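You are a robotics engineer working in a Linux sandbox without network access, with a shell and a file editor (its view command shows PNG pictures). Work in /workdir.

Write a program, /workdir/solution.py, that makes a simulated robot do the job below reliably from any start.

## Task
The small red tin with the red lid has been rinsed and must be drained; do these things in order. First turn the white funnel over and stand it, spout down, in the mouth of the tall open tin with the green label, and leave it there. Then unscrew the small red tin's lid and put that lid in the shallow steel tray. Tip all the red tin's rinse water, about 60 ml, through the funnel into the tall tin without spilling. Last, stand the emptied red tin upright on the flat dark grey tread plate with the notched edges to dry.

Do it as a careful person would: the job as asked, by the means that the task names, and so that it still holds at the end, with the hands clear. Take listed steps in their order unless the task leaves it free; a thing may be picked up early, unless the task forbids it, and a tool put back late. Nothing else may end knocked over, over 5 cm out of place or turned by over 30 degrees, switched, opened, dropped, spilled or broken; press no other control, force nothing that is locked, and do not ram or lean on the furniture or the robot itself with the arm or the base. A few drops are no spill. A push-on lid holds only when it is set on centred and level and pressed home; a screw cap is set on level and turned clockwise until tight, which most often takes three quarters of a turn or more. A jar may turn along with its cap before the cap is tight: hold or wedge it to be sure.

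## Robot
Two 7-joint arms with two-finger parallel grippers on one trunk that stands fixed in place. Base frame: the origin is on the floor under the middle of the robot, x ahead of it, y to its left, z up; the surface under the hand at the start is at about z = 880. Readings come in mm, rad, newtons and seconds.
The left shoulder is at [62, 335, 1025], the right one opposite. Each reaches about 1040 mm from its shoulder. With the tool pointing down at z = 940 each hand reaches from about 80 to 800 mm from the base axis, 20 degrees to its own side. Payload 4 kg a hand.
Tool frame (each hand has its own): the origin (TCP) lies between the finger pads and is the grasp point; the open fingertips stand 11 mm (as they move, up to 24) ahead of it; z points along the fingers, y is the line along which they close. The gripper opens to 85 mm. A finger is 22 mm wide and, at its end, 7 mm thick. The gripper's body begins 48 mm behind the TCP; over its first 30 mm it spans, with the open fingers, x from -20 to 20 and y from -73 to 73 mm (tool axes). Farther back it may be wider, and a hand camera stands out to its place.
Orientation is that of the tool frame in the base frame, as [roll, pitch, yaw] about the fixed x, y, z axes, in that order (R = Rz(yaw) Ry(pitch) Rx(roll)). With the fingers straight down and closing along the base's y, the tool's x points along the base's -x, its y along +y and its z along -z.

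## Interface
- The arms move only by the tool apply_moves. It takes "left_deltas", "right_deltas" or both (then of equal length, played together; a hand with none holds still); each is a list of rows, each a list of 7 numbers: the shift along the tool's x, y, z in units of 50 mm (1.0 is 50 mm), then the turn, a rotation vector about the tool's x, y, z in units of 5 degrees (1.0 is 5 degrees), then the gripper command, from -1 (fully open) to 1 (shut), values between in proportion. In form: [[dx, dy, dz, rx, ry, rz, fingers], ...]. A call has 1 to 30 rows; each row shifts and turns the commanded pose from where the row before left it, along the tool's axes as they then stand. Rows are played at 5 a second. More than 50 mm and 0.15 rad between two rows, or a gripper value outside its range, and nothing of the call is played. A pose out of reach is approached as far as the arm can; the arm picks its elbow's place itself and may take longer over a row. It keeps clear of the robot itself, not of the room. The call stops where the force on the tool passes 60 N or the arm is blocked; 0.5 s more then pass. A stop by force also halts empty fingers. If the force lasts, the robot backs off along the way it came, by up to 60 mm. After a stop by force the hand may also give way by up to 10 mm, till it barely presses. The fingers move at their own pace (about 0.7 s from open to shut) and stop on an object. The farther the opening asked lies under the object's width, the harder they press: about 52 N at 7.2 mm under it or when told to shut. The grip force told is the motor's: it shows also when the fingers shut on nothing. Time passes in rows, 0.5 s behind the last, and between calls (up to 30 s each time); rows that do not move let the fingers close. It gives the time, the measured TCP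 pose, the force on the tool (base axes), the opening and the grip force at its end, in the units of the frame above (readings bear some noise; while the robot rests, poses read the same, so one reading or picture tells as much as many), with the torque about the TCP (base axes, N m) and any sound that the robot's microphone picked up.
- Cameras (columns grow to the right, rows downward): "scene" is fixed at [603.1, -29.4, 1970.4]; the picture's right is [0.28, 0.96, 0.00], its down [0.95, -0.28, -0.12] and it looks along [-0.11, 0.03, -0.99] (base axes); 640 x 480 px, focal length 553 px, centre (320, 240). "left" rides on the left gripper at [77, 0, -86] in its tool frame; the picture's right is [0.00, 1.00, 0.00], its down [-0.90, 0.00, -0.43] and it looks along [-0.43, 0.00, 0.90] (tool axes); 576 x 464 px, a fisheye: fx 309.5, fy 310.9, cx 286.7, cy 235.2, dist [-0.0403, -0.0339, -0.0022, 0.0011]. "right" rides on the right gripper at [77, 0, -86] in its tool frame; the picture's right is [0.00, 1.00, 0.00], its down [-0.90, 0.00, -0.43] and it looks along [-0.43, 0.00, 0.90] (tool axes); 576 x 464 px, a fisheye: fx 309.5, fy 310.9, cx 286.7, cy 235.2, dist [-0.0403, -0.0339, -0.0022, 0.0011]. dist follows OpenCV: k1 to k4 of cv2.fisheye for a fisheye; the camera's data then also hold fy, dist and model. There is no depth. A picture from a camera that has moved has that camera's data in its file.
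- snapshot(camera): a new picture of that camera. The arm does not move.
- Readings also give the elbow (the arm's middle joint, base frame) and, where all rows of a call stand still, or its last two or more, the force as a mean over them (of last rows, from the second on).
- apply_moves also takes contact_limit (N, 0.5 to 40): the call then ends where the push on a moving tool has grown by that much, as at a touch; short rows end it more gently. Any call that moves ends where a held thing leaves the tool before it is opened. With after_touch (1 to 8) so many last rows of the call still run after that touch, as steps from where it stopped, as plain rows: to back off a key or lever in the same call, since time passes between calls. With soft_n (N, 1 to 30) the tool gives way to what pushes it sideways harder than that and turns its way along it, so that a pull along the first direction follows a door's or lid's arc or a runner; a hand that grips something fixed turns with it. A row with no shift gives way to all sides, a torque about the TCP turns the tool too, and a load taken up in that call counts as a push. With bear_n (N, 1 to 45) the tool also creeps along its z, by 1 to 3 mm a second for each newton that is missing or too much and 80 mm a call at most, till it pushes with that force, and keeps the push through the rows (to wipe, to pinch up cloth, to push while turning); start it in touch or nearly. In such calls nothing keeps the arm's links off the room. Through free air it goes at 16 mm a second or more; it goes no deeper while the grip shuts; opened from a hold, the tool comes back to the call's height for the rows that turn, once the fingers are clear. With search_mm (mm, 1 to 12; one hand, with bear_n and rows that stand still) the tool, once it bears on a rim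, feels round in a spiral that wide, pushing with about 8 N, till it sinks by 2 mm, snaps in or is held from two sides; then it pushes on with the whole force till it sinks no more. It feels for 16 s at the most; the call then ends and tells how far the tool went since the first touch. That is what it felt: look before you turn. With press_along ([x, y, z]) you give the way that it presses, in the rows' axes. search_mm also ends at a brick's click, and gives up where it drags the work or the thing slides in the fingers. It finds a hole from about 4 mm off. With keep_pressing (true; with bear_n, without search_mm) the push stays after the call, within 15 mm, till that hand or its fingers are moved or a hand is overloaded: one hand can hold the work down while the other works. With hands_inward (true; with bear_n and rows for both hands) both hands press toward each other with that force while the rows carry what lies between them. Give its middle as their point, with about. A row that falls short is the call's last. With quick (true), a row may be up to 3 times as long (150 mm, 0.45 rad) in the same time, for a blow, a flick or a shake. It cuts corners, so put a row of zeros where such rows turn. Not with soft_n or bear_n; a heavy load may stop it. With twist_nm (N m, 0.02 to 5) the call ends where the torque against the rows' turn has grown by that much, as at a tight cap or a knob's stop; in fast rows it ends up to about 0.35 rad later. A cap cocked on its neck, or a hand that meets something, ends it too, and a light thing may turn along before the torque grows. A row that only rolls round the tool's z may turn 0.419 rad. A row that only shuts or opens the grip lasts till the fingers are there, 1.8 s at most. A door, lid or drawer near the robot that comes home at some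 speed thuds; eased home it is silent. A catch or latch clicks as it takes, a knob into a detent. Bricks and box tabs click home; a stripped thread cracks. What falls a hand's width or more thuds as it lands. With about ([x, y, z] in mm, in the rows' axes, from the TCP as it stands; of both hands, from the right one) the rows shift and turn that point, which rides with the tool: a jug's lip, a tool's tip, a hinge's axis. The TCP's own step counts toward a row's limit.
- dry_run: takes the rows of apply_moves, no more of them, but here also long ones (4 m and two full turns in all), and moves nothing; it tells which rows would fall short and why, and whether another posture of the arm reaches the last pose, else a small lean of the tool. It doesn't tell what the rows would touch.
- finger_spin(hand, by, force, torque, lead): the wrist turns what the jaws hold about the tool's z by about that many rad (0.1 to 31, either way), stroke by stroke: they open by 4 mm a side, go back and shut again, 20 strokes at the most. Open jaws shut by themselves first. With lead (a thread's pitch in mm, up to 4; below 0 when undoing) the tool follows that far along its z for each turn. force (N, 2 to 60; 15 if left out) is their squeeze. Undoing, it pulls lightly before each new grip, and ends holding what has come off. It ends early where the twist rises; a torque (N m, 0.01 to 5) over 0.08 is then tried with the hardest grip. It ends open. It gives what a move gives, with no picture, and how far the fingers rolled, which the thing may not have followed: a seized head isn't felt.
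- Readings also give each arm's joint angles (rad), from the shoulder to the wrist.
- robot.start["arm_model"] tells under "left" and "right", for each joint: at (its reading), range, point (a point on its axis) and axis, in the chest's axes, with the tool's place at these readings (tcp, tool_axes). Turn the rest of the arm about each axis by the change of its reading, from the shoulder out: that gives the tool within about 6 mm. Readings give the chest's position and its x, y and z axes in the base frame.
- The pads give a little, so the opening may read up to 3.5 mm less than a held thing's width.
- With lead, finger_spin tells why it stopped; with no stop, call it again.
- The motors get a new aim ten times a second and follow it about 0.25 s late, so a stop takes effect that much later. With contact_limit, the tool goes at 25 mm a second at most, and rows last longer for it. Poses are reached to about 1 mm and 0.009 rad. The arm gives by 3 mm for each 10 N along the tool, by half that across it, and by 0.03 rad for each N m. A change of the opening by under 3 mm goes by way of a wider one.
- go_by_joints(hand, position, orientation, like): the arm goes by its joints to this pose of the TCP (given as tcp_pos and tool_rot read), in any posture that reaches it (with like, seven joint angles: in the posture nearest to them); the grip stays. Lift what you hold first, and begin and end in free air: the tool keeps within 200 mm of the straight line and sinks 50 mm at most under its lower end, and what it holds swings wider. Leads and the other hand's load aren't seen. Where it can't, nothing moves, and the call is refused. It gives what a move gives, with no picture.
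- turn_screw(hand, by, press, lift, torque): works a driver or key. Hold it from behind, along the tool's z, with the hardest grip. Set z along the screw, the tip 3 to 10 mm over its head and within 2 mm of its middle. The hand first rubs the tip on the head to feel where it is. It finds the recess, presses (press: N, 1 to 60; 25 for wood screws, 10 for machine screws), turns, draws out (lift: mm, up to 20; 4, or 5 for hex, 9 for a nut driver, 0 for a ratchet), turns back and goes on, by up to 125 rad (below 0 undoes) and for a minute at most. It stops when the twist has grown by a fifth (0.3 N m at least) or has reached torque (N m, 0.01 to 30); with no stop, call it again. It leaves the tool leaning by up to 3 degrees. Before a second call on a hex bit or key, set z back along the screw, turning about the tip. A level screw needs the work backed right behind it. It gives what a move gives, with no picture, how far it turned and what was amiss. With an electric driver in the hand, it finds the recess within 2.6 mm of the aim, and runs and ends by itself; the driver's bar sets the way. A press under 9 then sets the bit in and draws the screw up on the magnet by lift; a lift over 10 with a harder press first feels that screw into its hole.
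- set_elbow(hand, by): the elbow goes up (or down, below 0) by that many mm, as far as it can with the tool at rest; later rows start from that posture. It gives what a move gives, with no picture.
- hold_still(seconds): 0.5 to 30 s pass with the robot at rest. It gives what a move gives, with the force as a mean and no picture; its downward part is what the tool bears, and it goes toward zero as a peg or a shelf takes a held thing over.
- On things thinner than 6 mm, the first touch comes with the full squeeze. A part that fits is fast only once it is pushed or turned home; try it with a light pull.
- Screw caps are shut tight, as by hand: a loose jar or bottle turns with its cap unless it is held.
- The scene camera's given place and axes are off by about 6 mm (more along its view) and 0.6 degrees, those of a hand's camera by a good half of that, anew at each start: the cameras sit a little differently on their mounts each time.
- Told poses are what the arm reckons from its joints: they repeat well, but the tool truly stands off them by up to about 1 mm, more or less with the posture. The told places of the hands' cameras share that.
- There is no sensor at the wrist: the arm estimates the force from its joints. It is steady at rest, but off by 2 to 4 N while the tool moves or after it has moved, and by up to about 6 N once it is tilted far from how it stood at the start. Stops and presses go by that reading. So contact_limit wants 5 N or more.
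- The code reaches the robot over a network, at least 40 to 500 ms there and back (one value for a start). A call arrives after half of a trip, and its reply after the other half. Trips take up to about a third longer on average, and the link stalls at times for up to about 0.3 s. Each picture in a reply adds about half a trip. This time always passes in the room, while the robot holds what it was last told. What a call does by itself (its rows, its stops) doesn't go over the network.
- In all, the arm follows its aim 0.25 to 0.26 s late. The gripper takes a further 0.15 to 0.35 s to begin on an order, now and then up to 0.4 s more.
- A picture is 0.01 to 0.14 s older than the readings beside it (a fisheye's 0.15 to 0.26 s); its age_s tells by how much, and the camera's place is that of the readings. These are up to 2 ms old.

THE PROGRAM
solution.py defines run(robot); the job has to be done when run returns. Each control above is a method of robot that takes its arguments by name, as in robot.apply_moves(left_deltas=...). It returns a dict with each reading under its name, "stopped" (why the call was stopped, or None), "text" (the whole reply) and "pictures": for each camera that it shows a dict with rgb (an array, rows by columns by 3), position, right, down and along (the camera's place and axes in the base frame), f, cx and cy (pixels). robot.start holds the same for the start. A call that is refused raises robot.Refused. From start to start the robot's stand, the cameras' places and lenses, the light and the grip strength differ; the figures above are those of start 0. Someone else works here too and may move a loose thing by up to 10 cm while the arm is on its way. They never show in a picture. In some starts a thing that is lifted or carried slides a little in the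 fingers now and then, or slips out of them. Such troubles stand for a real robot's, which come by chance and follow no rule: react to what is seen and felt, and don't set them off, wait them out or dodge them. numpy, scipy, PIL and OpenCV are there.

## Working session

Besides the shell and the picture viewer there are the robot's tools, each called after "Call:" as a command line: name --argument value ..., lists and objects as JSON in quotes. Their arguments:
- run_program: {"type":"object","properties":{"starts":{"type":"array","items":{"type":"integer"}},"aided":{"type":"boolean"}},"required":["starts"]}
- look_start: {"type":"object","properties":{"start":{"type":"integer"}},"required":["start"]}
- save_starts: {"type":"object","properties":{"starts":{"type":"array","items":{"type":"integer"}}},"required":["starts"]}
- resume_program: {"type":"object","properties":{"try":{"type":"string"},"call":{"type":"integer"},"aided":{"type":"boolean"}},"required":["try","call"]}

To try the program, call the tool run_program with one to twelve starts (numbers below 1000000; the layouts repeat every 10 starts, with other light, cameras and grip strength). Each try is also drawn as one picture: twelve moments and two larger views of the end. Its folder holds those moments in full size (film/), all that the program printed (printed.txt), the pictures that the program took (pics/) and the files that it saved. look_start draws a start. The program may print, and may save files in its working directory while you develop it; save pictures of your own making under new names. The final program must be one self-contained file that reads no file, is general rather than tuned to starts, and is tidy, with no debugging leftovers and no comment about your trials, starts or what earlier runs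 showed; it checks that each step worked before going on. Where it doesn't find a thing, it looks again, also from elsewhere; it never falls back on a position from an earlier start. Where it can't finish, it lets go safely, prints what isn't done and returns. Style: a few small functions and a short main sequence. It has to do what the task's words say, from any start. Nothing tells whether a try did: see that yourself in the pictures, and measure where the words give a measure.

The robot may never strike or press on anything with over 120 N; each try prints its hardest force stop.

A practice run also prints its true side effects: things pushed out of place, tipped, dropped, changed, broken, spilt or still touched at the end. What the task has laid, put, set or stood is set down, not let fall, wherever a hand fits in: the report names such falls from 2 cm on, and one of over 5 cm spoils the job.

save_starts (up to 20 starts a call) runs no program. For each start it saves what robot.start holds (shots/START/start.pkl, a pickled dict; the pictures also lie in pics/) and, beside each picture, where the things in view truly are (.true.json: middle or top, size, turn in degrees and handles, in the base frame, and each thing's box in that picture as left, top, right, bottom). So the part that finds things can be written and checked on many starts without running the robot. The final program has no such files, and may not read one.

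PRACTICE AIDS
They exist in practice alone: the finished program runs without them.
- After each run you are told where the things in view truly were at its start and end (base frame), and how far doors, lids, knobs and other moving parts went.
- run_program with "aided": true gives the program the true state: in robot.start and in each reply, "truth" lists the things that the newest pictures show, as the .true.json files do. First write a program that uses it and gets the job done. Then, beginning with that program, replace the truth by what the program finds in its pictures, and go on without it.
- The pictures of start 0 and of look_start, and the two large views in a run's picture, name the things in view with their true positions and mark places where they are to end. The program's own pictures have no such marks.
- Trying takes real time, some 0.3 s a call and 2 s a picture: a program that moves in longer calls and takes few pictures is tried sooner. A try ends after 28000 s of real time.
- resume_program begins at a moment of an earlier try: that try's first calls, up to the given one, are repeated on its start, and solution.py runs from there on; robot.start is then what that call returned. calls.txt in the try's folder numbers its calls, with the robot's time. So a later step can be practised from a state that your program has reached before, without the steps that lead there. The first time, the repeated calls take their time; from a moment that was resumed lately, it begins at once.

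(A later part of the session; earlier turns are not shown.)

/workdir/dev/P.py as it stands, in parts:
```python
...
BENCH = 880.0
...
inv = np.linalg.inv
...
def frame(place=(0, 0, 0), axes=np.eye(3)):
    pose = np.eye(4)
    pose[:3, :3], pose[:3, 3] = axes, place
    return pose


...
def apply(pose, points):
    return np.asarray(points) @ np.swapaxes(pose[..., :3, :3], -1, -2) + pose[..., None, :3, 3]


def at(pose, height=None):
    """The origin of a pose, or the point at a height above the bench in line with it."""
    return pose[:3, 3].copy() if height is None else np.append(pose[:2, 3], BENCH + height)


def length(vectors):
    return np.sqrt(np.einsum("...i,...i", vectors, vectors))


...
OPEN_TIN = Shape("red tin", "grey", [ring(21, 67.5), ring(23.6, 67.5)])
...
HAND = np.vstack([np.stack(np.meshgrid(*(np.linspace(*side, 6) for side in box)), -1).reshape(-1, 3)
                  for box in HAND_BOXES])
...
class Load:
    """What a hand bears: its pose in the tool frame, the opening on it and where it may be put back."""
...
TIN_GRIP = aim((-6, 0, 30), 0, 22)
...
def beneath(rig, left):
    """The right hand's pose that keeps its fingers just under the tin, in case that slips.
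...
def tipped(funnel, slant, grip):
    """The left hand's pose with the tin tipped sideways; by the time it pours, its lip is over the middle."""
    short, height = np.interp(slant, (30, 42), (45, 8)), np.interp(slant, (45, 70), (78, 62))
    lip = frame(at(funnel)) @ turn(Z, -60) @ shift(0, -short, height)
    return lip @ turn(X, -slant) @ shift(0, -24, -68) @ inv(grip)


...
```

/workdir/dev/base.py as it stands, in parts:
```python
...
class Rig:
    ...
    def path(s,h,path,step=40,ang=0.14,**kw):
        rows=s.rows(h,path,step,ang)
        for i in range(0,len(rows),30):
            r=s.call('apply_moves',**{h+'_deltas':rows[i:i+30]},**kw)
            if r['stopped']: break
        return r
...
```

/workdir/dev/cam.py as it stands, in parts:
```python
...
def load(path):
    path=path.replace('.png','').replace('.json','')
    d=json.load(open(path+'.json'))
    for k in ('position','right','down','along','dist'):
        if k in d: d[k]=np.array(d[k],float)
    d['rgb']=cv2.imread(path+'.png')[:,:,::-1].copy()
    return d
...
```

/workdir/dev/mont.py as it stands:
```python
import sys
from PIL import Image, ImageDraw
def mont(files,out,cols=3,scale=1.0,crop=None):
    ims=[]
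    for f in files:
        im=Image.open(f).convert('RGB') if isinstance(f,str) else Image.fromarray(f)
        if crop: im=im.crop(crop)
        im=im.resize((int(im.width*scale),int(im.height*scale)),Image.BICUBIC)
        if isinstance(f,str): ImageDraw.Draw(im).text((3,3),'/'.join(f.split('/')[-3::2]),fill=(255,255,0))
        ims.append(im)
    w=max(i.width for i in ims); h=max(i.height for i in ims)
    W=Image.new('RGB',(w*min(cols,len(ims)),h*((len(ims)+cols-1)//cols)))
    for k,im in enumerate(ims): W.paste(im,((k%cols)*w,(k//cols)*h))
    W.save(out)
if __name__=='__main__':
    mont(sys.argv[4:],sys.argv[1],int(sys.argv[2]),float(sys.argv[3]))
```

```bash
cd /workdir/dev; python - <<'E'
import sys; sys.path.insert(0,'/workdir/dev')
from P import *
class R: pass
fun=frame((550,50,BENCH+202))
def clear(pose):
    p=apply(pose,HAND)-at(fun); r=length(p[:,:2])
    d=np.maximum(r-62,p[:,2]-3); k=d.argmin()
    return '%.0f %s r%.0f z%.0f'%(d[k],HAND[k].round().astype(int).tolist(),r[k],p[k,2])
g=inv(TIN_GRIP)
rig=R(); rig.load={'left':Load(OPEN_TIN,g,54,None)}
for s in (30,36,42,50,58,66,74,82,90): print(s,clear(tipped(fun,s,g)),'|',clear(beneath(rig,tipped(fun,s,g))))
E
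python mont.py m.png 2 1.0 ../runs/020_start11/film/*.png 2>/dev/null; ls ../runs/020_start11/film
```

```text
30 11 [-20, -70, -25] r47 z14 | 1 [11, 50, 20] r63 z4
36 10 [-20, -70, -25] r40 z13 | -4 [2, 50, 20] r58 z-1
42 9 [-20, -70, -25] r37 z12 | -8 [-7, 50, 20] r54 z-5
50 6 [-20, -70, -25] r39 z9 | -1 [-2, 50, 20] r61 z2
58 3 [-20, -70, -25] r44 z6 | 5 [2, 50, 20] r67 z7
66 0 [-20, -70, -25] r49 z3 | 11 [7, 50, 20] r72 z14
74 2 [-20, -70, -25] r55 z5 | 33 [7, 50, 20] r92 z36
82 7 [-20, -70, -25] r61 z10 | 58 [-7, 50, 20] r120 z61
90 13 [-20, -70, -49] r75 z16 | 87 [-11, 50, 20] r138 z90
00_210s.png
01_224s.png
02_236s.png
03_236s.png
04_249s.png
05_252s.png
06_271s.png
07_282s.png
08_305s.png
09_305s.png
10_322s.png
11_322s.png
```

Call:
run_program --starts '[33,34,35,36,37,38,39,40,41,42]' --aided true

```text
start 33: the program ran to its end; ended at 304 s after 171 calls; force stops 0; side effects: none; picture: runs/021_start33/film.png
truly, at the start (base frame, mm): funnel middle [500.0, 240.0, 942.0], turned -90.0 degrees; steam oil tin middle [550.0, 50.0, 959.0], turned -90.0 degrees; tapping paste tin middle [470.0, -130.0, 914.0], turned -90.0 degrees; tread plate middle [801.0, 93.0, 883.0], turned -90.0 degrees; lid middle [470.0, -130.0, 946.0], turned -90.0 degrees; lid middle [420.0, 130.0, 885.0], turned -90.0 degrees; steel parts tray middle [450.0, -320.0, 891.0], turned -90.0 degrees
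truly, at the end (base frame, mm): funnel middle [545.0, 60.0, 1019.0], turned 115.0 degrees; steam oil tin middle [550.0, 50.0, 959.0], turned -90.0 degrees; tapping paste tin middle [806.0, 93.0, 918.0], turned -99.0 degrees; tread plate middle [801.0, 93.0, 883.0], turned -90.0 degrees; union nut on the gauge pipe middle [633.0, -156.0, 886.0], turned -89.0 degrees; pressure gauge middle [702.0, -167.0, 890.0], turned -89.0 degrees; thick copper pipe middle [694.0, -145.0, 887.0], turned -90.0 degrees; union nut on the bent pipe middle [675.0, -214.0, 885.0], turned -90.0 degrees; thin copper pipe middle [720.0, -151.0, 882.0], turned -90.0 degrees; bent copper pipe middle [710.0, -233.0, 887.0], turned -90.0 degrees; valve adjuster middle [806.0, -20.0, 909.0], turned to 0.0 degrees (shut -180.0, open 180.0); copper channel middle [707.0, -3.0, 884.0], turned -90.0 degrees; valve adjuster middle [808.0, -70.0, 909.0], turned to -0.0 degrees (shut -180.0, open 180.0); safety valve middle [806.0, -20.0, 894.0], turned -90.0 degrees; copper trough middle [706.0, 36.0, 885.0], turned -90.0 degrees; copper washer middle [778.0, -202.0, 881.0], turned -90.0 degrees
truly, parts that move: valve lever turns from 0 (shut) to 60 (open) degrees: -0 at the start, -0 to -0 on the way, -0 at the end; valve adjuster turns from -180 (shut) to 180 (open) degrees: 0 at the start, 0 to 0 on the way, -0 at the end; valve adjuster turns from -180 (shut) to 180 (open) degrees: 0 at the start, 0 to 0 on the way, 0 at the end; valve adjuster turns from -180 (shut) to 180 (open) degrees: -0 at the start, -0 to -0 on the way, -0 at the end
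Done.

start 34: the program ran to its end; ended at 347 s after 208 calls; force stops 0; side effects: none; picture: runs/021_start34/film.png
truly, at the start (base frame, mm): funnel middle [450.0, 240.0, 942.0], turned -90.0 degrees; steam oil tin middle [500.0, 50.0, 959.0], turned -90.0 degrees; tapping paste tin middle [420.0, -130.0, 914.0], turned -90.0 degrees; tread plate middle [751.0, 93.0, 883.0], turned -90.0 degrees; lid middle [420.0, -130.0, 946.0], turned -90.0 degrees; lid middle [370.0, 130.0, 885.0], turned -90.0 degrees; steel parts tray middle [400.0, -320.0, 891.0], turned -90.0 degrees
truly, at the end (base frame, mm): funnel middle [495.0, 60.0, 1020.0], turned 110.0 degrees; steam oil tin middle [500.0, 50.0, 959.0], turned -90.0 degrees; tapping paste tin middle [757.0, 95.0, 918.0], turned -81.0 degrees; tread plate middle [751.0, 93.0, 883.0], turned -90.0 degrees; union nut on the gauge pipe middle [583.0, -156.0, 886.0], turned -89.0 degrees; pressure gauge middle [652.0, -167.0, 890.0], turned -89.0 degrees; thick copper pipe middle [644.0, -145.0, 887.0], turned -90.0 degrees; thin copper pipe middle [670.0, -151.0, 882.0], turned -90.0 degrees; union nut on the bent pipe middle [625.0, -214.0, 885.0], turned -90.0 degrees; bent copper pipe middle [660.0, -233.0, 887.0], turned -90.0 degrees; valve adjuster middle [758.0, -70.0, 909.0], turned to -0.0 degrees (shut -180.0, open 180.0); valve adjuster middle [756.0, -20.0, 909.0], turned to 0.0 degrees (shut -180.0, open 180.0); copper channel middle [657.0, -3.0, 884.0], turned -90.0 degrees; copper washer middle [728.0, -202.0, 881.0], turned -90.0 degrees; safety valve middle [758.0, -70.0, 894.0], turned -90.0 degrees; safety valve middle [756.0, -20.0, 894.0], turned -90.0 degrees
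truly, parts that move: timer dial turns from 0 (shut) to 120 (open) degrees: 0 at the start, 0 to 0 on the way, 0 at the end; valve adjuster turns from -180 (shut) to 180 (open) degrees: 0 at the start, 0 to 0 on the way, -0 at the end; valve adjuster turns from -180 (shut) to 180 (open) degrees: 0 at the start, 0 to 0 on the way, 0 at the end; valve adjuster turns from -180 (shut) to 180 (open) degrees: -0 at the start, -0 to -0 on the way, -0 at the end; pump lever turns from 0 (shut) to 30 (open) degrees: -0 at the start, -0 to -0 on the way, -0 at the end; valve spindle slides from 0 (shut) to 2 (open) mm: -0 at the start, -0 to -0 on the way, -0 at the end; valve lever turns from 0 (shut) to 60 (open) degrees: -0 at the start, -0 to -0 on the way, -0 at the end
Trouble: the left hand was stopped: stopped in row 3 (left hand): the arm was blocked (upper arm on something outside); the commanded pose is now the measured one
Done.

start 35: the program ran to its end; ended at 294 s after 170 calls; force stops 0; side effects: none; picture: runs/021_start35/film.png
truly, at the start (base frame, mm): funnel middle [500.0, 190.0, 942.0], turned -90.0 degrees; steam oil tin middle [550.0, 0.0, 959.0], turned -90.0 degrees; tapping paste tin middle [470.0, -180.0, 914.0], turned -90.0 degrees; tread plate middle [801.0, 43.0, 883.0], turned -90.0 degrees; lid middle [470.0, -180.0, 946.0], turned -90.0 degrees; lid middle [420.0, 80.0, 885.0], turned -90.0 degrees; steel parts tray middle [450.0, -370.0, 891.0], turned -90.0 degrees
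truly, at the end (base frame, mm): funnel middle [548.0, 10.0, 1019.0], turned 103.0 degrees; steam oil tin middle [550.0, 0.0, 959.0], turned -90.0 degrees; tapping paste tin middle [805.0, 42.0, 918.0], turned -97.0 degrees; tread plate middle [801.0, 43.0, 883.0], turned -90.0 degrees; union nut on the gauge pipe middle [633.0, -206.0, 886.0], turned -89.0 degrees; pressure gauge middle [702.0, -217.0, 890.0], turned -89.0 degrees; thick copper pipe middle [694.0, -195.0, 887.0], turned -90.0 degrees; union nut on the bent pipe middle [675.0, -264.0, 885.0], turned -90.0 degrees; thin copper pipe middle [720.0, -201.0, 882.0], turned -90.0 degrees; bent copper pipe middle [710.0, -283.0, 887.0], turned -90.0 degrees; valve adjuster middle [806.0, -70.0, 909.0], turned to 0.0 degrees (shut -180.0, open 180.0); valve adjuster middle [808.0, -120.0, 909.0], turned to -0.0 degrees (shut -180.0, open 180.0); copper channel middle [707.0, -53.0, 884.0], turned -90.0 degrees; safety valve middle [806.0, -70.0, 894.0], turned -90.0 degrees; copper washer middle [778.0, -252.0, 881.0], turned -90.0 degrees; copper trough middle [706.0, -14.0, 885.0], turned -90.0 degrees
truly, parts that move: timer dial turns from 0 (shut) to 120 (open) degrees: 0 at the start, 0 to 0 on the way, 0 at the end; valve adjuster turns from -180 (shut) to 180 (open) degrees: 0 at the start, 0 to 0 on the way, -0 at the end; valve adjuster turns from -180 (shut) to 180 (open) degrees: 0 at the start, 0 to 0 on the way, 0 at the end; valve adjuster turns from -180 (shut) to 180 (open) degrees: -0 at the start, -0 to -0 on the way, -0 at the end
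Done.

start 36: the program ran to its end; ended at 300 s after 173 calls; force stops 0; side effects: none; picture: runs/021_start36/film.png
truly, at the start (base frame, mm): funnel middle [500.0, 240.0, 942.0], turned -90.0 degrees; steam oil tin middle [550.0, 50.0, 959.0], turned -90.0 degrees; tapping paste tin middle [470.0, -130.0, 914.0], turned -90.0 degrees; tread plate middle [801.0, 93.0, 883.0], turned -90.0 degrees; lid middle [470.0, -130.0, 946.0], turned -90.0 degrees; lid middle [420.0, 130.0, 885.0], turned -90.0 degrees; steel parts tray middle [450.0, -320.0, 891.0], turned -90.0 degrees
truly, at the end (base frame, mm): funnel middle [545.0, 59.0, 1019.0], turned 112.0 degrees; steam oil tin middle [550.0, 50.0, 959.0], turned -90.0 degrees; tapping paste tin middle [804.0, 94.0, 918.0], turned -100.0 degrees; tread plate middle [801.0, 93.0, 883.0], turned -90.0 degrees; union nut on the gauge pipe middle [633.0, -156.0, 886.0], turned -89.0 degrees; pressure gauge middle [702.0, -167.0, 890.0], turned -89.0 degrees; thick copper pipe middle [694.0, -145.0, 887.0], turned -90.0 degrees; union nut on the bent pipe middle [675.0, -214.0, 885.0], turned -90.0 degrees; thin copper pipe middle [720.0, -151.0, 882.0], turned -90.0 degrees; bent copper pipe middle [710.0, -233.0, 887.0], turned -90.0 degrees; valve adjuster middle [806.0, -20.0, 909.0], turned to 0.0 degrees (shut -180.0, open 180.0); valve adjuster middle [808.0, -70.0, 909.0], turned to -0.0 degrees (shut -180.0, open 180.0); copper washer middle [778.0, -202.0, 881.0], turned -90.0 degrees; copper channel middle [707.0, -3.0, 884.0], turned -90.0 degrees; safety valve middle [806.0, -20.0, 894.0], turned -90.0 degrees; safety valve middle [808.0, -70.0, 894.0], turned -90.0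 degrees
truly, parts that move: valve adjuster turns from -180 (shut) to 180 (open) degrees: 0 at the start, 0 to 0 on the way, -0 at the end; valve adjuster turns from -180 (shut) to 180 (open) degrees: 0 at the start, 0 to 0 on the way, 0 at the end; valve adjuster turns from -180 (shut) to 180 (open) degrees: -0 at the start, -0 to -0 on the way, -0 at the end
Done.

start 37: the program ran to its end; ended at 283 s after 167 calls; force stops 0; side effects: none; picture: runs/021_start37/film.png
truly, at the start (base frame, mm): funnel middle [450.0, 240.0, 942.0], turned -90.0 degrees; steam oil tin middle [500.0, 50.0, 959.0], turned -90.0 degrees; tapping paste tin middle [420.0, -130.0, 914.0], turned -90.0 degrees; tread plate middle [751.0, 93.0, 883.0], turned -90.0 degrees; lid middle [420.0, -130.0, 946.0], turned -90.0 degrees; lid middle [370.0, 130.0, 885.0], turned -90.0 degrees; steel parts tray middle [400.0, -320.0, 891.0], turned -90.0 degrees; union nut on the gauge pipe middle [583.0, -156.0, 886.0], turned -89.0 degrees
truly, at the end (base frame, mm): funnel middle [498.0, 60.0, 1019.0], turned 103.0 degrees; steam oil tin middle [500.0, 50.0, 959.0], turned -90.0 degrees; tapping paste tin middle [747.0, 101.0, 918.0], turned -80.0 degrees; tread plate middle [751.0, 93.0, 883.0], turned -90.0 degrees; union nut on the gauge pipe middle [583.0, -156.0, 886.0], turned -89.0 degrees; pressure gauge middle [652.0, -167.0, 890.0], turned -89.0 degrees; thick copper pipe middle [644.0, -145.0, 887.0], turned -90.0 degrees; union nut on the bent pipe middle [625.0, -214.0, 885.0], turned -90.0 degrees; thin copper pipe middle [670.0, -151.0, 882.0], turned -90.0 degrees; bent copper pipe middle [660.0, -233.0, 887.0], turned -90.0 degrees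; valve adjuster middle [756.0, -20.0, 909.0], turned to 0.0 degrees (shut -180.0, open 180.0); valve adjuster middle [758.0, -70.0, 909.0], turned to -0.0 degrees (shut -180.0, open 180.0); copper channel middle [657.0, -3.0, 884.0], turned -90.0 degrees; copper washer middle [728.0, -202.0, 881.0], turned -90.0 degrees; safety valve middle [756.0, -20.0, 894.0], turned -90.0 degrees; safety valve middle [758.0, -70.0, 894.0], turned -90.0 degrees
truly, parts that move: timer dial turns from 0 (shut) to 120 (open) degrees: 0 at the start, 0 to 0 on the way, 0 at the end; valve lever turns from 0 (shut) to 60 (open) degrees: -0 at the start, -0 to -0 on the way, -0 at the end; valve adjuster turns from -180 (shut) to 180 (open) degrees: 0 at the start, 0 to 0 on the way, -0 at the end; valve adjuster turns from -180 (shut) to 180 (open) degrees: 0 at the start, 0 to 0 on the way, 0 at the end; valve adjuster turns from -180 (shut) to 180 (open) degrees: -0 at the start, -0 to -0 on the way, -0 at the end; pump lever turns from 0 (shut) to 30 (open) degrees: -0 at the start, -0 to -0 on the way, -0 at the end
Done.

start 38: the program ran to its end; ended at 314 s after 171 calls; force stops 0; side effects: none; picture: runs/021_start38/film.png
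truly, at the start (base frame, mm): funnel middle [500.0, 190.0, 942.0], turned -90.0 degrees; steam oil tin middle [550.0, 0.0, 959.0], turned -90.0 degrees; tapping paste tin middle [470.0, -180.0, 914.0], turned -90.0 degrees; tread plate middle [801.0, 43.0, 883.0], turned -90.0 degrees; lid middle [470.0, -180.0, 946.0], turned -90.0 degrees; lid middle [420.0, 80.0, 885.0], turned -90.0 degrees; steel parts tray middle [450.0, -370.0, 891.0], turned -90.0 degrees
truly, at the end (base frame, mm): funnel middle [545.0, 10.0, 1019.0], turned 112.0 degrees; steam oil tin middle [550.0, 0.0, 959.0], turned -90.0 degrees; tapping paste tin middle [805.0, 45.0, 918.0], turned -88.0 degrees; tread plate middle [801.0, 43.0, 883.0], turned -90.0 degrees; union nut on the gauge pipe middle [633.0, -206.0, 886.0], turned -89.0 degrees; pressure gauge middle [702.0, -217.0, 890.0], turned -89.0 degrees; thick copper pipe middle [694.0, -195.0, 887.0], turned -90.0 degrees; union nut on the bent pipe middle [675.0, -264.0, 885.0], turned -90.0 degrees; thin copper pipe middle [720.0, -201.0, 882.0], turned -90.0 degrees; bent copper pipe middle [710.0, -283.0, 887.0], turned -90.0 degrees; valve adjuster middle [806.0, -70.0, 909.0], turned to 0.0 degrees (shut -180.0, open 180.0); valve adjuster middle [808.0, -120.0, 909.0], turned to -0.0 degrees (shut -180.0, open 180.0); copper channel middle [707.0, -53.0, 884.0], turned -90.0 degrees; copper washer middle [778.0, -252.0, 881.0], turned -90.0 degrees; safety valve middle [806.0, -70.0, 894.0], turned -90.0 degrees; copper trough middle [706.0, -14.0, 885.0], turned -90.0 degrees
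truly, parts that move: timer dial turns from 0 (shut) to 120 (open) degrees: 0 at the start, 0 to 0 on the way, 0 at the end; valve lever turns from 0 (shut) to 60 (open) degrees: -0 at the start, -0 to -0 on the way, -0 at the end; valve adjuster turns from -180 (shut) to 180 (open) degrees: 0 at the start, 0 to 0 on the way, 0 at the end; valve adjuster turns from -180 (shut) to 180 (open) degrees: -0 at the start, -0 to -0 on the way, -0 at the end; valve adjuster turns from -180 (shut) to 180 (open) degrees: 0 at the start, 0 to 0 on the way, -0 at the end
Done.

start 39: the program ran to its end; ended at 323 s after 162 calls; force stops 0; side effects: none; picture: runs/021_start39/film.png
truly, at the start (base frame, mm): funnel middle [500.0, 240.0, 942.0], turned -90.0 degrees; steam oil tin middle [550.0, 50.0, 959.0], turned -90.0 degrees; tapping paste tin middle [470.0, -130.0, 914.0], turned -90.0 degrees; tread plate middle [801.0, 93.0, 883.0], turned -90.0 degrees; lid middle [470.0, -130.0, 946.0], turned -90.0 degrees; lid middle [420.0, 130.0, 885.0], turned -90.0 degrees; steel parts tray middle [450.0, -320.0, 891.0], turned -90.0 degrees
truly, at the end (base frame, mm): funnel middle [545.0, 60.0, 1019.0], turned 111.0 degrees; steam oil tin middle [550.0, 50.0, 959.0], turned -90.0 degrees; tapping paste tin middle [801.0, 96.0, 918.0], turned -92.0 degrees; tread plate middle [801.0, 93.0, 883.0], turned -90.0 degrees; union nut on the gauge pipe middle [633.0, -156.0, 886.0], turned -89.0 degrees; pressure gauge middle [702.0, -167.0, 890.0], turned -89.0 degrees; thick copper pipe middle [694.0, -145.0, 887.0], turned -90.0 degrees; thin copper pipe middle [720.0, -151.0, 882.0], turned -90.0 degrees; union nut on the bent pipe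 middle [675.0, -214.0, 885.0], turned -90.0 degrees; bent copper pipe middle [710.0, -233.0, 887.0], turned -90.0 degrees; valve adjuster middle [806.0, -20.0, 909.0], turned to 0.0 degrees (shut -180.0, open 180.0); valve adjuster middle [808.0, -70.0, 909.0], turned to -0.0 degrees (shut -180.0, open 180.0); copper channel middle [707.0, -3.0, 884.0], turned -90.0 degrees; copper washer middle [778.0, -202.0, 881.0], turned -90.0 degrees; safety valve middle [806.0, -20.0, 894.0], turned -90.0 degrees; safety valve middle [808.0, -70.0, 894.0], turned -90.0 degrees
truly, parts that move: valve lever turns from 0 (shut) to 60 (open) degrees: -0 at the start, -0 to -0 on the way, -0 at the end; valve adjuster turns from -180 (shut) to 180 (open) degrees: 0 at the start, 0 to 0 on the way, -0 at the end; valve adjuster turns from -180 (shut) to 180 (open) degrees: 0 at the start, 0 to 0 on the way, 0 at the end; valve adjuster turns from -180 (shut) to 180 (open) degrees: -0 at the start, -0 to -0 on the way, -0 at the end; valve spindle slides from 0 (shut) to 2 (open) mm: -0 at the start, -0 to -0 on the way, -0 at the end
Done.

start 40: the program ran to its end; ended at 355 s after 193 calls; force stops 0; side effects: none; picture: runs/021_start40/film.png
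truly, at the start (base frame, mm): funnel middle [500.0, 240.0, 942.0], turned -90.0 degrees; steam oil tin middle [550.0, 50.0, 959.0], turned -90.0 degrees; tapping paste tin middle [470.0, -130.0, 914.0], turned -90.0 degrees; tread plate middle [801.0, 93.0, 883.0], turned -90.0 degrees; lid middle [470.0, -130.0, 946.0], turned -90.0 degrees; lid middle [420.0, 130.0, 885.0], turned -90.0 degrees; steel parts tray middle [450.0, -320.0, 891.0], turned -90.0 degrees
truly, at the end (base frame, mm): funnel middle [545.0, 60.0, 1019.0], turned 112.0 degrees; steam oil tin middle [550.0, 50.0, 959.0], turned -90.0 degrees; tapping paste tin middle [804.0, 94.0, 918.0], turned -85.0 degrees; tread plate middle [801.0, 93.0, 883.0], turned -90.0 degrees; union nut on the gauge pipe middle [633.0, -156.0, 886.0], turned -89.0 degrees; pressure gauge middle [702.0, -167.0, 890.0], turned -89.0 degrees; thick copper pipe middle [694.0, -145.0, 887.0], turned -90.0 degrees; union nut on the bent pipe middle [675.0, -214.0, 885.0], turned -90.0 degrees; thin copper pipe middle [720.0, -151.0, 882.0], turned -90.0 degrees; bent copper pipe middle [710.0, -233.0, 887.0], turned -90.0 degrees; valve adjuster middle [806.0, -20.0, 909.0], turned to 0.0 degrees (shut -180.0, open 180.0); valve adjuster middle [808.0, -70.0, 909.0], turned to -0.0 degrees (shut -180.0, open 180.0); copper channel middle [707.0, -3.0, 884.0], turned -90.0 degrees; safety valve middle [806.0, -20.0, 894.0], turned -90.0 degrees; copper trough middle [706.0, 36.0, 885.0], turned -90.0 degrees; copper washer middle [778.0, -202.0, 881.0], turned -90.0 degrees
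truly, parts that move: valve adjuster turns from -180 (shut) to 180 (open) degrees: 0 at the start, 0 to 0 on the way, -0 at the end; valve adjuster turns from -180 (shut) to 180 (open) degrees: 0 at the start, 0 to 0 on the way, 0 at the end; valve adjuster turns from -180 (shut) to 180 (open) degrees: -0 at the start, -0 to -0 on the way, -0 at the end; valve spindle slides from 0 (shut) to 2 (open) mm: -0 at the start, -0 to -0 on the way, -0 at the end
Trouble: the red tin has slid too far in the fingers
Done.

start 41: the program ran to its end; ended at 410 s after 244 calls; force stops 0; side effects: tapping paste tipped; tapping paste was dropped, not set down; picture: runs/021_start41/film.png
truly, at the start (base frame, mm): funnel middle [450.0, 240.0, 942.0], turned -90.0 degrees; steam oil tin middle [500.0, 50.0, 959.0], turned -90.0 degrees; tapping paste tin middle [420.0, -130.0, 914.0], turned -90.0 degrees; tread plate middle [751.0, 93.0, 883.0], turned -90.0 degrees; lid middle [420.0, -130.0, 946.0], turned -90.0 degrees; lid middle [370.0, 130.0, 885.0], turned -90.0 degrees; steel parts tray middle [400.0, -320.0, 891.0], turned -90.0 degrees
truly, at the end (base frame, mm): funnel middle [495.0, 60.0, 1019.0], turned 112.0 degrees; steam oil tin middle [500.0, 50.0, 959.0], turned -90.0 degrees; tapping paste tin middle [552.0, -275.0, 908.0], turned -143.0 degrees; tread plate middle [751.0, 93.0, 883.0], turned -90.0 degrees; lid middle [403.0, -320.0, 889.0], turned -128.0 degrees; steel parts tray middle [400.0, -320.0, 891.0], turned -90.0 degrees; scouring pad middle [640.0, 420.0, 886.0]; union nut on the bent pipe middle [625.0, -214.0, 885.0], turned -90.0 degrees; union nut on the gauge pipe middle [583.0, -156.0, 886.0],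 turned -89.0 degrees; bent copper pipe middle [660.0, -233.0, 887.0], turned -90.0 degrees; pressure gauge middle [652.0, -167.0, 890.0], turned -89.0 degrees; lid middle [370.0, 130.0, 885.0], turned -90.0 degrees; thick copper pipe middle [644.0, -145.0, 887.0], turned -90.0 degrees; thin copper pipe middle [670.0, -151.0, 882.0], turned -90.0 degrees; copper washer middle [728.0, -202.0, 881.0], turned -90.0 degrees; wire brush middle [357.0, 663.0, 900.0], turned -87.0 degrees
truly, parts that move: timer dial turns from 0 (shut) to 120 (open) degrees: 0 at the start, 0 to 0 on the way, 0 at the end; valve adjuster turns from -180 (shut) to 180 (open) degrees: 0 at the start, 0 to 0 on the way, -0 at the end; valve adjuster turns from -180 (shut) to 180 (open) degrees: 0 at the start, 0 to 0 on the way, 0 at the end; valve adjuster turns from -180 (shut) to 180 (open) degrees: -0 at the start, -0 to -0 on the way, -0 at the end; pump lever turns from 0 (shut) to 30 (open) degrees: -0 at the start, -0 to -0 on the way, -0 at the end; valve spindle slides from 0 (shut) to 2 (open) mm: -0 at the start, -0 to -0 on the way, -0 at the end; valve lever turns from 0 (shut) to 60 (open) degrees: -0 at the start, -0 to -0 on the way, -0 at the end
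Trouble: the left hand was stopped: stopped in row 3 (left hand): the arm was blocked (upper arm on something outside); the commanded pose is now the measured one
Trouble: the red tin is nowhere to be seen
Trouble: the red tin is nowhere to be seen
Trouble: the red tin is nowhere to be seen
Not done: stand the red tin on the tread plate

start 42: the program ran to its end; ended at 271 s after 167 calls; force stops 0; side effects: none; picture: runs/021_start42/film.png
truly, at the start (base frame, mm): funnel middle [500.0, 190.0, 942.0], turned -90.0 degrees; steam oil tin middle [550.0, 0.0, 959.0], turned -90.0 degrees; tapping paste tin middle [470.0, -180.0, 914.0], turned -90.0 degrees; tread plate middle [801.0, 43.0, 883.0], turned -90.0 degrees; lid middle [470.0, -180.0, 946.0], turned -90.0 degrees; lid middle [420.0, 80.0, 885.0], turned -90.0 degrees; steel parts tray middle [450.0, -370.0, 891.0], turned -90.0 degrees
truly, at the end (base frame, mm): funnel middle [546.0, 10.0, 1019.0], turned 108.0 degrees; steam oil tin middle [550.0, 0.0, 959.0], turned -90.0 degrees; tapping paste tin middle [807.0, 46.0, 918.0], turned -88.0 degrees; tread plate middle [801.0, 43.0, 883.0], turned -90.0 degrees; union nut on the gauge pipe middle [633.0, -206.0, 886.0], turned -89.0 degrees; pressure gauge middle [702.0, -217.0, 890.0], turned -89.0 degrees; thick copper pipe middle [694.0, -195.0, 887.0], turned -90.0 degrees; union nut on the bent pipe middle [675.0, -264.0, 885.0], turned -90.0 degrees; thin copper pipe middle [720.0, -201.0, 882.0], turned -90.0 degrees; bent copper pipe middle [710.0, -283.0, 887.0], turned -90.0 degrees; valve adjuster middle [806.0, -70.0, 909.0], turned to 0.0 degrees (shut -180.0, open 180.0); copper channel middle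 [707.0, -53.0, 884.0], turned -90.0 degrees; valve adjuster middle [808.0, -120.0, 909.0], turned to -0.0 degrees (shut -180.0, open 180.0); safety valve middle [806.0, -70.0, 894.0], turned -90.0 degrees; copper trough middle [706.0, -14.0, 885.0], turned -90.0 degrees; copper washer middle [778.0, -252.0, 881.0], turned -90.0 degrees
truly, parts that move: timer dial turns from 0 (shut) to 120 (open) degrees: 0 at the start, 0 to 0 on the way, 0 at the end; valve lever turns from 0 (shut) to 60 (open) degrees: -0 at the start, -0 to -0 on the way, -0 at the end; valve adjuster turns from -180 (shut) to 180 (open) degrees: 0 at the start, 0 to 0 on the way, -0 at the end; valve adjuster turns from -180 (shut) to 180 (open) degrees: 0 at the start, 0 to 0 on the way, 0 at the end; valve adjuster turns from -180 (shut) to 180 (open) degrees: -0 at the start, -0 to -0 on the way, -0 at the end
Done.
```

```bash
cd /workdir/dev; python - <<'E'
import pickle,numpy as np
for r in ['021_start34','021_start41','021_start37']:
    L=pickle.load(open(f'/workdir/runs/{r}/log.pkl','rb'))
    print(r); last=None
    for e in L:
        if e['kind']=='call' and e['name']!='snapshot' and any(w in e['where'] for w in('hold_tin','drain_tin','park_tin','let_go')):
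            j=np.array(e['now']['left_joint angles'])
            if last is None or np.abs(j-last).max()>0.3 or e['stopped'] or 'let_go' in e['where']:
                t=e['truth']['red']
                print(' ',e['n'],e['where'][-38:],e['t'],np.round(j,1),np.round(e['now']['left_tcp_pos']),np.round(e['now']['left_elbow']),e['now']['left_opening'],(e['stopped'] or '')[:70],t['centre'],t['tilt']); last=j
            if e['n']>200: break
E
```

```text
021_start34
  64 _tin/hold_tin/travel/rise/move/touches 87.8 [-0.7  0.5 -0.3  1.1 -1.   2.   1.7] [ 511.  300. 1280.] [ 220.  468. 1389.] 49.9  [420.0, -130.0, 914.0] 0
  66 open_tin/hold_tin/travel/go 102.3 [ 0.9  0.  -0.2  1.9  1.5  0.4 -1.6] [ 417. -118. 1210.] [  69.  327. 1445.] 49.9  [420.0, -130.0, 914.0] 0
  68 tin/hold_tin/close_in/hop/move/touches 106.4 [ 0.8  0.5 -0.4  2.3  2.5  0.9 -2.7] [ 419. -118. 1000.] [ 203.  202. 1399.] 84.8  [420.0, -130.0, 914.0] 0
  72 pen_tin/hold_tin/close_in/move/touches 112.8 [ 0.8  0.8 -0.5  2.4  2.6  1.3 -2.8] [ 405. -121.  911.] [ 285.  128. 1317.] 84.8  [420.0, -130.0, 914.0] 0
  120 drain_tin/carry_tin/move/touches 201.0 [ 0.7  0.5 -0.6  2.2  2.3  1.  -2.6] [ 412. -126. 1008.] [ 212.  204. 1396.] 54.1  [420.0, -131.0, 1012.0] 1
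  123 drain_tin/carry_tin/move/touches 205.5 [ 0.6  0.1 -0.6  1.9  1.6  0.5 -1.8] [ 412. -125. 1189.] [  91.  316. 1444.] 54.1  [419.0, -130.0, 1193.0] 1
  126 drain_tin/carry_tin/move/touches 211.9 [-0.9  0.8 -2.   2.1  1.4  0.4 -0.7] [ 470.   37. 1190.] [ 229.  581. 1317.] 54.1  [475.0, 30.0, 1193.0] 1
  131 drain_tin/close_in/hop/move/touches 217.1 [-0.9  0.9 -2.1  2.   1.   0.5 -0.9] [ 422.   13. 1210.] [ 258.  589. 1291.] 54.1  [429.0, 6.0, 1213.0] 30
  138 drain_tin/tip/move/touches 228.0 [-0.8  1.4 -1.9  2.   0.8  0.3 -1.1] [ 454.   33. 1164.] [ 338.  635. 1107.] 54.1  [462.0, 28.0, 1164.0] 85
  141 drain_tin/tip/move/touches 232.3 [-0.8  1.5 -1.9  2.1  0.5  0.1 -1.3] [ 476.   44. 1186.] [ 348.  636. 1042.] 54.1  [482.0, 38.0, 1183.0] 128
  145 drain_tin/tip/move/touches 239.0 [-0.8  1.2 -1.9  2.   0.8  0.3 -1.1] [ 450.   31. 1159.] [ 314.  630. 1176.] 54.1  [459.0, 26.0, 1159.0] 75
  151 park_tin/close_in/hop/move/touches 248.2 [-0.5  1.4 -2.   1.   0.8  0.9 -0.6] [ 782.  122. 1209.] [ 416.  538. 1110.] 54.1  [791.0, 119.0, 1209.0] 75
  158 park_tin/close_in/move/touches 258.8 [-0.6  1.7 -1.9  1.3  0.9  0.7 -0.5] [ 770.  120. 1003.] [400. 574. 979.] 54.1  [779.0, 117.0, 1003.0] 75
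  162 park_tin/move/touches 260.7 [-0.6  1.7 -1.9  1.3  0.9  0.7 -0.5] [ 772.  122. 1001.] [400. 575. 980.] 54.1 stopped in row 3 (left hand): the arm was blocked (upper arm on someth [781.0, 119.0, 1001.0] 73
  163 let_go/release/fingers 262.1 [-0.6  1.7 -1.9  1.3  0.9  0.7 -0.5] [ 772.  122. 1002.] [400. 575. 980.] 54.1  [781.0, 119.0, 1002.0] 73
  164 let_go/touches 265.6 [-0.6  1.7 -1.9  1.3  0.9  0.7 -0.5] [ 772.  122. 1002.] [400. 575. 980.] 54.1  [781.0, 119.0, 1002.0] 73
  165 let_go/hop/rise/move/touches 268.3 [-0.5  1.3 -2.   1.   0.8  0.9 -0.6] [ 772.  122. 1210.] [ 407.  544. 1128.] 54.1  [781.0, 120.0, 1211.0] 73
  166 let_go/hop/move/touches 273.5 [ 0.1  0.2 -1.2  1.9  1.6  0.7 -1.7] [ 410. -125. 1210.] [ 135.  331. 1439.] 54.1  [417.0, -130.0, 1214.0] 1
  167 let_go/hop/move/touches 276.6 [ 0.5  0.8 -0.9  2.3  2.3  1.3 -2.4] [ 409. -126.  973.] [ 308.  190. 1335.] 54.1  [417.0, -131.0, 977.0] 2
  168 let_go/touches 278.9 [ 0.6  0.9 -0.9  2.3  2.4  1.4 -2.5] [ 410. -125.  928.] [ 334.  159. 1295.] 54.1  [417.0, -130.0, 932.0] 2
  169 let_go/touches 281.9 [ 0.6  0.9 -0.8  2.3  2.5  1.5 -2.6] [ 411. -126.  910.] [ 343.  143. 1274.] 54.1 stopped in row 12 (left hand): the force on the tool changed by as muc [418.0, -131.0, 914.0] 1
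  170 let_go/release/fingers 283.1 [ 0.6  0.9 -0.8  2.3  2.5  1.5 -2.6] [ 411. -126.  910.] [ 342.  145. 1276.] 84.8  [417.0, -131.0, 914.0] 0
  171 let_go/touches 286.4 [ 0.7  0.9 -0.9  2.4  2.3  1.6 -2.6] [358. -89. 937.] [ 311.  138. 1303.] 84.8  [417.0, -131.0, 914.0] 0
  172 let_go/rise/move/touches 289.1 [-0.  -0.2 -1.1  2.   1.2  0.4 -1.6] [ 359.  -88. 1211.] [  -9.  339. 1440.] 84.8  [417.0, -131.0, 914.0] 0
  177 park_tin/fetch_tin/hold_tin/travel/go 298.3 [ 1.   0.  -0.1  1.9  1.5  0.4 -1.6] [ 401. -120. 1210.] [  66.  331. 1446.] 84.8  [417.0, -131.0, 914.0] 0
  179 tin/hold_tin/close_in/hop/move/touches 301.0 [ 0.9  0.5 -0.4  2.3  2.5  1.  -2.8] [ 402. -120. 1000.] [ 185.  191. 1402.] 84.8  [417.0, -131.0, 914.0] 0
  181 tch_tin/hold_tin/close_in/move/touches 305.7 [ 0.8  0.8 -0.5  2.4  2.6  1.3 -2.8] [ 403. -122.  910.] [ 284.  128. 1318.] 84.8  [417.0, -131.0, 914.0] 0
  188 ark_tin/close_in/hop/rise/move/touches 316.3 [ 0.6  0.  -0.5  1.9  1.5  0.4 -1.6] [ 410. -126. 1211.] [  76.  326. 1445.] 54.7  [416.0, -131.0, 1215.0] 0
  189 park_tin/close_in/hop/move/touches 321.8 [-0.2  0.8 -0.3  1.   1.8 -1.2 -2.8] [ 782.  120. 1210.] [ 355.  405. 1315.] 54.7  [791.0, 117.0, 1210.0] 75
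  196 park_tin/close_in/move/touches 332.4 [-0.3  1.  -0.3  1.3  1.7 -1.1 -2.2] [772. 120. 998.] [ 407.  432. 1239.] 54.7  [781.0, 117.0, 998.0] 75
  200 park_tin/move/touches 337.0 [ 0.2  0.8  0.1  1.8  0.9 -0.8 -0.5] [751. 100. 931.] [ 362.  288. 1314.] 54.7  [757.0, 95.0, 935.0] 1
021_start41
  64 _tin/hold_tin/travel/rise/move/touches 90.7 [-0.7  0.5 -0.3  1.1 -1.1  1.9  1.7] [ 509.  288. 1279.] [ 218.  459. 1393.] 49.6  [420.0, -130.0, 914.0] 0
  66 open_tin/hold_tin/travel/go 103.7 [ 2.5  0.2  1.6  1.9  0.6  0.1 -0.9] [ 418. -134. 1210.] [ -14.  256. 1432.] 49.6  [420.0, -130.0, 914.0] 0
  68 tin/hold_tin/close_in/hop/move/touches 108.2 [ 1.8  0.6  1.   2.3  0.  -0.7 -0.6] [ 418. -134.  999.] [   6.   83. 1361.] 85.2  [420.0, -130.0, 914.0] 0
  72 pen_tin/hold_tin/close_in/move/touches 114.4 [ 1.6  0.8  0.7  2.4 -0.2 -1.  -0.5] [ 409. -118.  910.] [  50.   15. 1304.] 85.2  [420.0, -130.0, 914.0] 0
  119 drain_tin/carry_tin/move/touches 204.7 [ 1.7  0.6  0.8  2.3 -0.2 -0.7 -0.4] [ 412. -125.  980.] [  26.   90. 1369.] 54.0  [420.0, -131.0, 984.0] 1
  125 drain_tin/carry_tin/move/touches 211.6 [ 2.5  0.4  1.7  2.  -0.4  0.1  0. ] [ 411. -125. 1190.] [ -57.  221. 1414.] 54.0  [419.0, -130.0, 1195.0] 1
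  128 drain_tin/carry_tin/move/touches 220.5 [ 2.2 -0.9  1.   2.1  1.3  0.5 -0.7] [ 468.   40. 1189.] [ 241.  587. 1305.] 54.0  [473.0, 32.0, 1193.0] 1
  135 drain_tin/close_in/hop/move/touches 228.0 [ 2.2 -0.8  1.1  2.2  1.1  0.3 -1. ] [ 423.   14. 1165.] [ 240.  585. 1307.] 54.0  [429.0, 7.0, 1167.0] 31
  140 drain_tin/tip/move/touches 236.3 [ 2.2 -1.3  1.3  2.2  0.9  0.2 -1.2] [ 455.   34. 1165.] [ 316.  640. 1149.] 54.0  [462.0, 29.0, 1165.0] 85
  143 drain_tin/tip/move/touches 240.8 [ 2.3 -1.4  1.3  2.2  0.6  0.  -1.5] [ 474.   47. 1187.] [ 330.  646. 1090.] 54.0  [481.0, 41.0, 1184.0] 127
  147 drain_tin/tip/move/touches 247.9 [ 2.2 -1.1  1.2  2.1  0.9  0.2 -1.2] [ 451.   33. 1156.] [ 293.  630. 1206.] 54.0  [459.0, 28.0, 1156.0] 75
  153 park_tin/close_in/hop/move/touches 257.5 [ 2.6 -1.4  1.2  1.2  0.9  0.8 -0.8] [ 779.  106. 1209.] [ 411.  542. 1120.] 53.6  [786.0, 108.0, 1210.0] 76
  160 park_tin/close_in/move/touches 268.6 [ 2.5 -1.7  1.4  1.4  1.   0.5 -0.7] [771. 113. 998.] [394. 584. 991.] 53.6  [778.0, 115.0, 1000.0] 75
  164 park_tin/move/touches 270.7 [ 2.5 -1.7  1.3  1.4  1.1  0.5 -0.7] [772. 114. 995.] [393. 584. 982.] 53.6 stopped in row 3 (left hand): the arm was blocked (upper arm on someth [779.0, 116.0, 996.0] 74
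  165 let_go/release/fingers 272.1 [ 2.5 -1.7  1.4  1.4  1.1  0.5 -0.7] [773. 114. 991.] [393. 584. 981.] 53.6  [780.0, 116.0, 993.0] 73
  166 let_go/touches 275.5 [ 2.5 -1.7  1.4  1.4  1.1  0.5 -0.7] [773. 114. 991.] [393. 584. 981.] 53.6  [779.0, 116.0, 993.0] 73
  167 let_go/hop/rise/move/touches 278.3 [ 2.5 -1.3  1.2  1.2  0.9  0.7 -0.8] [ 772.  113. 1210.] [ 399.  555. 1133.] 54.0  [781.0, 107.0, 1209.0] 77
  168 let_go/hop/move/touches 283.8 [ 2.9 -0.2  1.6  2.   1.7  0.6 -1.8] [ 421. -128. 1209.] [ 145.  341. 1437.] 54.0  [426.0, -132.0, 1211.0] 23
  169 let_go/hop/move/touches 285.3 [ 3.1 -0.4  1.6  2.1  2.   0.9 -2. ] [ 421. -126. 1155.] [ 228.  332. 1411.] 54.0  [426.0, -131.0, 1156.0] 23
  170 let_go/release/fingers 286.7 [ 3.1 -0.4  1.6  2.1  2.   0.9 -2. ] [ 421. -126. 1155.] [ 228.  332. 1411.] 85.2  [531.0, -247.0, 922.0] 140
  171 let_go/touches 290.3 [ 2.7 -0.4  1.2  2.2  1.8  0.9 -1.9] [ 370.  -85. 1179.] [ 192.  378. 1422.] 85.2  [552.0, -275.0, 908.0] 90
  172 let_go/rise/move/touches 291.3 [ 2.7 -0.4  1.1  2.1  1.7  1.  -1.7] [ 370.  -85. 1211.] [ 199.  391. 1417.] 85.2  [552.0, -275.0, 908.0] 90
  177 in/fetch_tin/find/views/tour/travel/go 300.3 [ 0.3  0.5  0.8  0.7 -0.4  2.   0.2] [ 540.  330. 1210.] [ 261.  270. 1390.] 85.2  [552.0, -275.0, 908.0] 90
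  180 fetch_tin/find/views/tour/move/touches 304.6 [ 0.4  0.4  0.5  0.8 -0.2  2.   1.5] [ 520.  220. 1210.] [ 230.  256. 1402.] 85.2  [552.0, -275.0, 908.0] 90
  182 fetch_tin/find/views/tour/move/touches 307.0 [ 0.2  0.3  0.4  1.3 -0.1  1.6  2.4] [ 480.  340. 1140.] [ 168.  312. 1431.] 85.2  [552.0, -275.0, 908.0] 90
  193 let_go/release/fingers 321.5 [ 0.2  0.3  0.4  1.3 -0.1  1.6  2.4] [ 480.  340. 1140.] [ 168.  312. 1431.] 85.2  [552.0, -275.0, 908.0] 90
  194 let_go/touches 324.9 [ 0.2  0.3  0.4  1.3 -0.1  1.6  2.4] [ 480.  340. 1140.] [ 168.  312. 1431.] 85.2  [552.0, -275.0, 908.0] 90
  195 let_go/release/fingers 325.7 [ 0.2  0.3  0.4  1.3 -0.1  1.6  2.4] [ 480.  340. 1140.] [ 168.  312. 1431.] 85.2  [552.0, -275.0, 908.0] 90
  196 let_go/touches 329.1 [ 0.2  0.3  0.4  1.  -0.1  1.9  2.4] [ 479.  340. 1210.] [ 181.  309. 1427.] 85.2  [552.0, -275.0, 908.0] 90
  201 in/fetch_tin/find/views/tour/travel/go 338.2 [ 0.3  0.5  0.8  0.7 -0.4  2.   0.2] [ 540.  330. 1210.] [ 260.  271. 1390.] 85.2  [552.0, -275.0, 908.0] 90
021_start37
  62 _tin/hold_tin/travel/rise/move/touches 92.7 [-0.7  0.5 -0.3  1.1 -1.   2.   1.7] [ 507.  299. 1280.] [ 216.  469. 1390.] 50.1  [420.0, -130.0, 914.0] 0
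  64 open_tin/hold_tin/travel/go 106.8 [ 1.   0.  -0.1  1.9  1.5  0.4 -1.7] [ 417. -122. 1210.] [  70.  324. 1445.] 50.1  [420.0, -130.0, 914.0] 0
  66 tin/hold_tin/close_in/hop/move/touches 110.3 [ 0.8  0.5 -0.4  2.3  2.5  0.9 -2.7] [ 416. -123. 1001.] [ 198.  198. 1400.] 84.8  [420.0, -130.0, 914.0] 0
  70 pen_tin/hold_tin/close_in/move/touches 116.3 [ 0.8  0.8 -0.5  2.3  2.6  1.3 -2.8] [ 409. -123.  910.] [ 286.  128. 1317.] 84.8  [420.0, -130.0, 914.0] 0
  117 drain_tin/carry_tin/move/touches 205.9 [ 0.7  0.6 -0.6  2.3  2.5  1.  -2.6] [ 416. -127.  981.] [ 238.  197. 1382.] 53.5  [419.0, -129.0, 985.0] 2
  123 drain_tin/carry_tin/move/touches 213.7 [ 0.7  0.1 -0.5  1.9  1.5  0.6 -1.7] [ 418. -129. 1193.] [  97.  309. 1443.] 53.5  [420.0, -130.0, 1195.0] 1
  126 drain_tin/carry_tin/move/touches 218.5 [ 0.2 -0.1 -0.   2.   1.7 -0.7 -1.4] [ 473.   33. 1192.] [  40.  340. 1445.] 53.5  [474.0, 31.0, 1193.0] 0
  131 drain_tin/close_in/hop/move/touches 224.0 [ 0.2 -0.  -0.   2.   1.8 -0.9 -2. ] [ 428.    6. 1210.] [  40.  339. 1445.] 53.5  [430.0, 5.0, 1211.0] 31
  138 drain_tin/tip/move/touches 234.9 [ 0.   0.4  0.1  2.   1.6 -1.5 -2.3] [ 461.   28. 1164.] [ 206.  329. 1420.] 53.5  [463.0, 27.0, 1164.0] 85
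  141 drain_tin/tip/move/touches 240.3 [-0.   0.5 -0.   2.1  1.4 -1.7 -2.7] [ 481.   40. 1185.] [ 270.  345. 1389.] 53.5  [483.0, 44.0, 1181.0] 126
  145 drain_tin/tip/move/touches 247.4 [ 0.1  0.3  0.1  2.   1.6 -1.3 -2.2] [ 457.   21. 1158.] [ 179.  326. 1428.] 53.5  [460.0, 25.0, 1160.0] 75
  151 park_tin/close_in/hop/move/touches 257.7 [-0.   0.8  0.2  1.   1.6 -1.3 -2.8] [ 780.  116. 1209.] [ 356.  345. 1323.] 53.5  [780.0, 125.0, 1211.0] 75
  155 park_tin/close_in/move/touches 267.3 [-0.   1.   0.1  1.2  1.5 -1.3 -2.4] [777. 112. 994.] [ 417.  352. 1246.] 53.5  [778.0, 120.0, 997.0] 76
  159 park_tin/move/touches 271.7 [ 0.4  0.8  0.5  1.8  0.9 -0.8 -0.8] [760.  94. 928.] [ 344.  201. 1307.] 53.5  [755.0, 97.0, 935.0] 1
  162 park_tin/set_down/touches 275.8 [ 0.4  0.9  0.4  1.8  0.8 -0.8 -0.7] [760.  92. 912.] [ 352.  196. 1297.] 53.2 stopped in row 12 (left hand): the force on the tool changed by as muc [747.0, 101.0, 918.0] 1
  165 park_tin/rise/move/touches 280.4 [ 0.4  0.6  0.4  1.7  1.1 -0.7 -1. ] [ 744.  103. 1041.] [ 275.  240. 1375.] 85.1  [747.0, 101.0, 918.0] 1
  167 park_tin/rise/move/touches 282.7 [ 0.5  0.4  0.5  1.4  1.8 -0.6 -1.8] [ 744.  102. 1209.] [ 209.  261. 1412.] 85.1  [747.0, 101.0, 918.0] 1
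```

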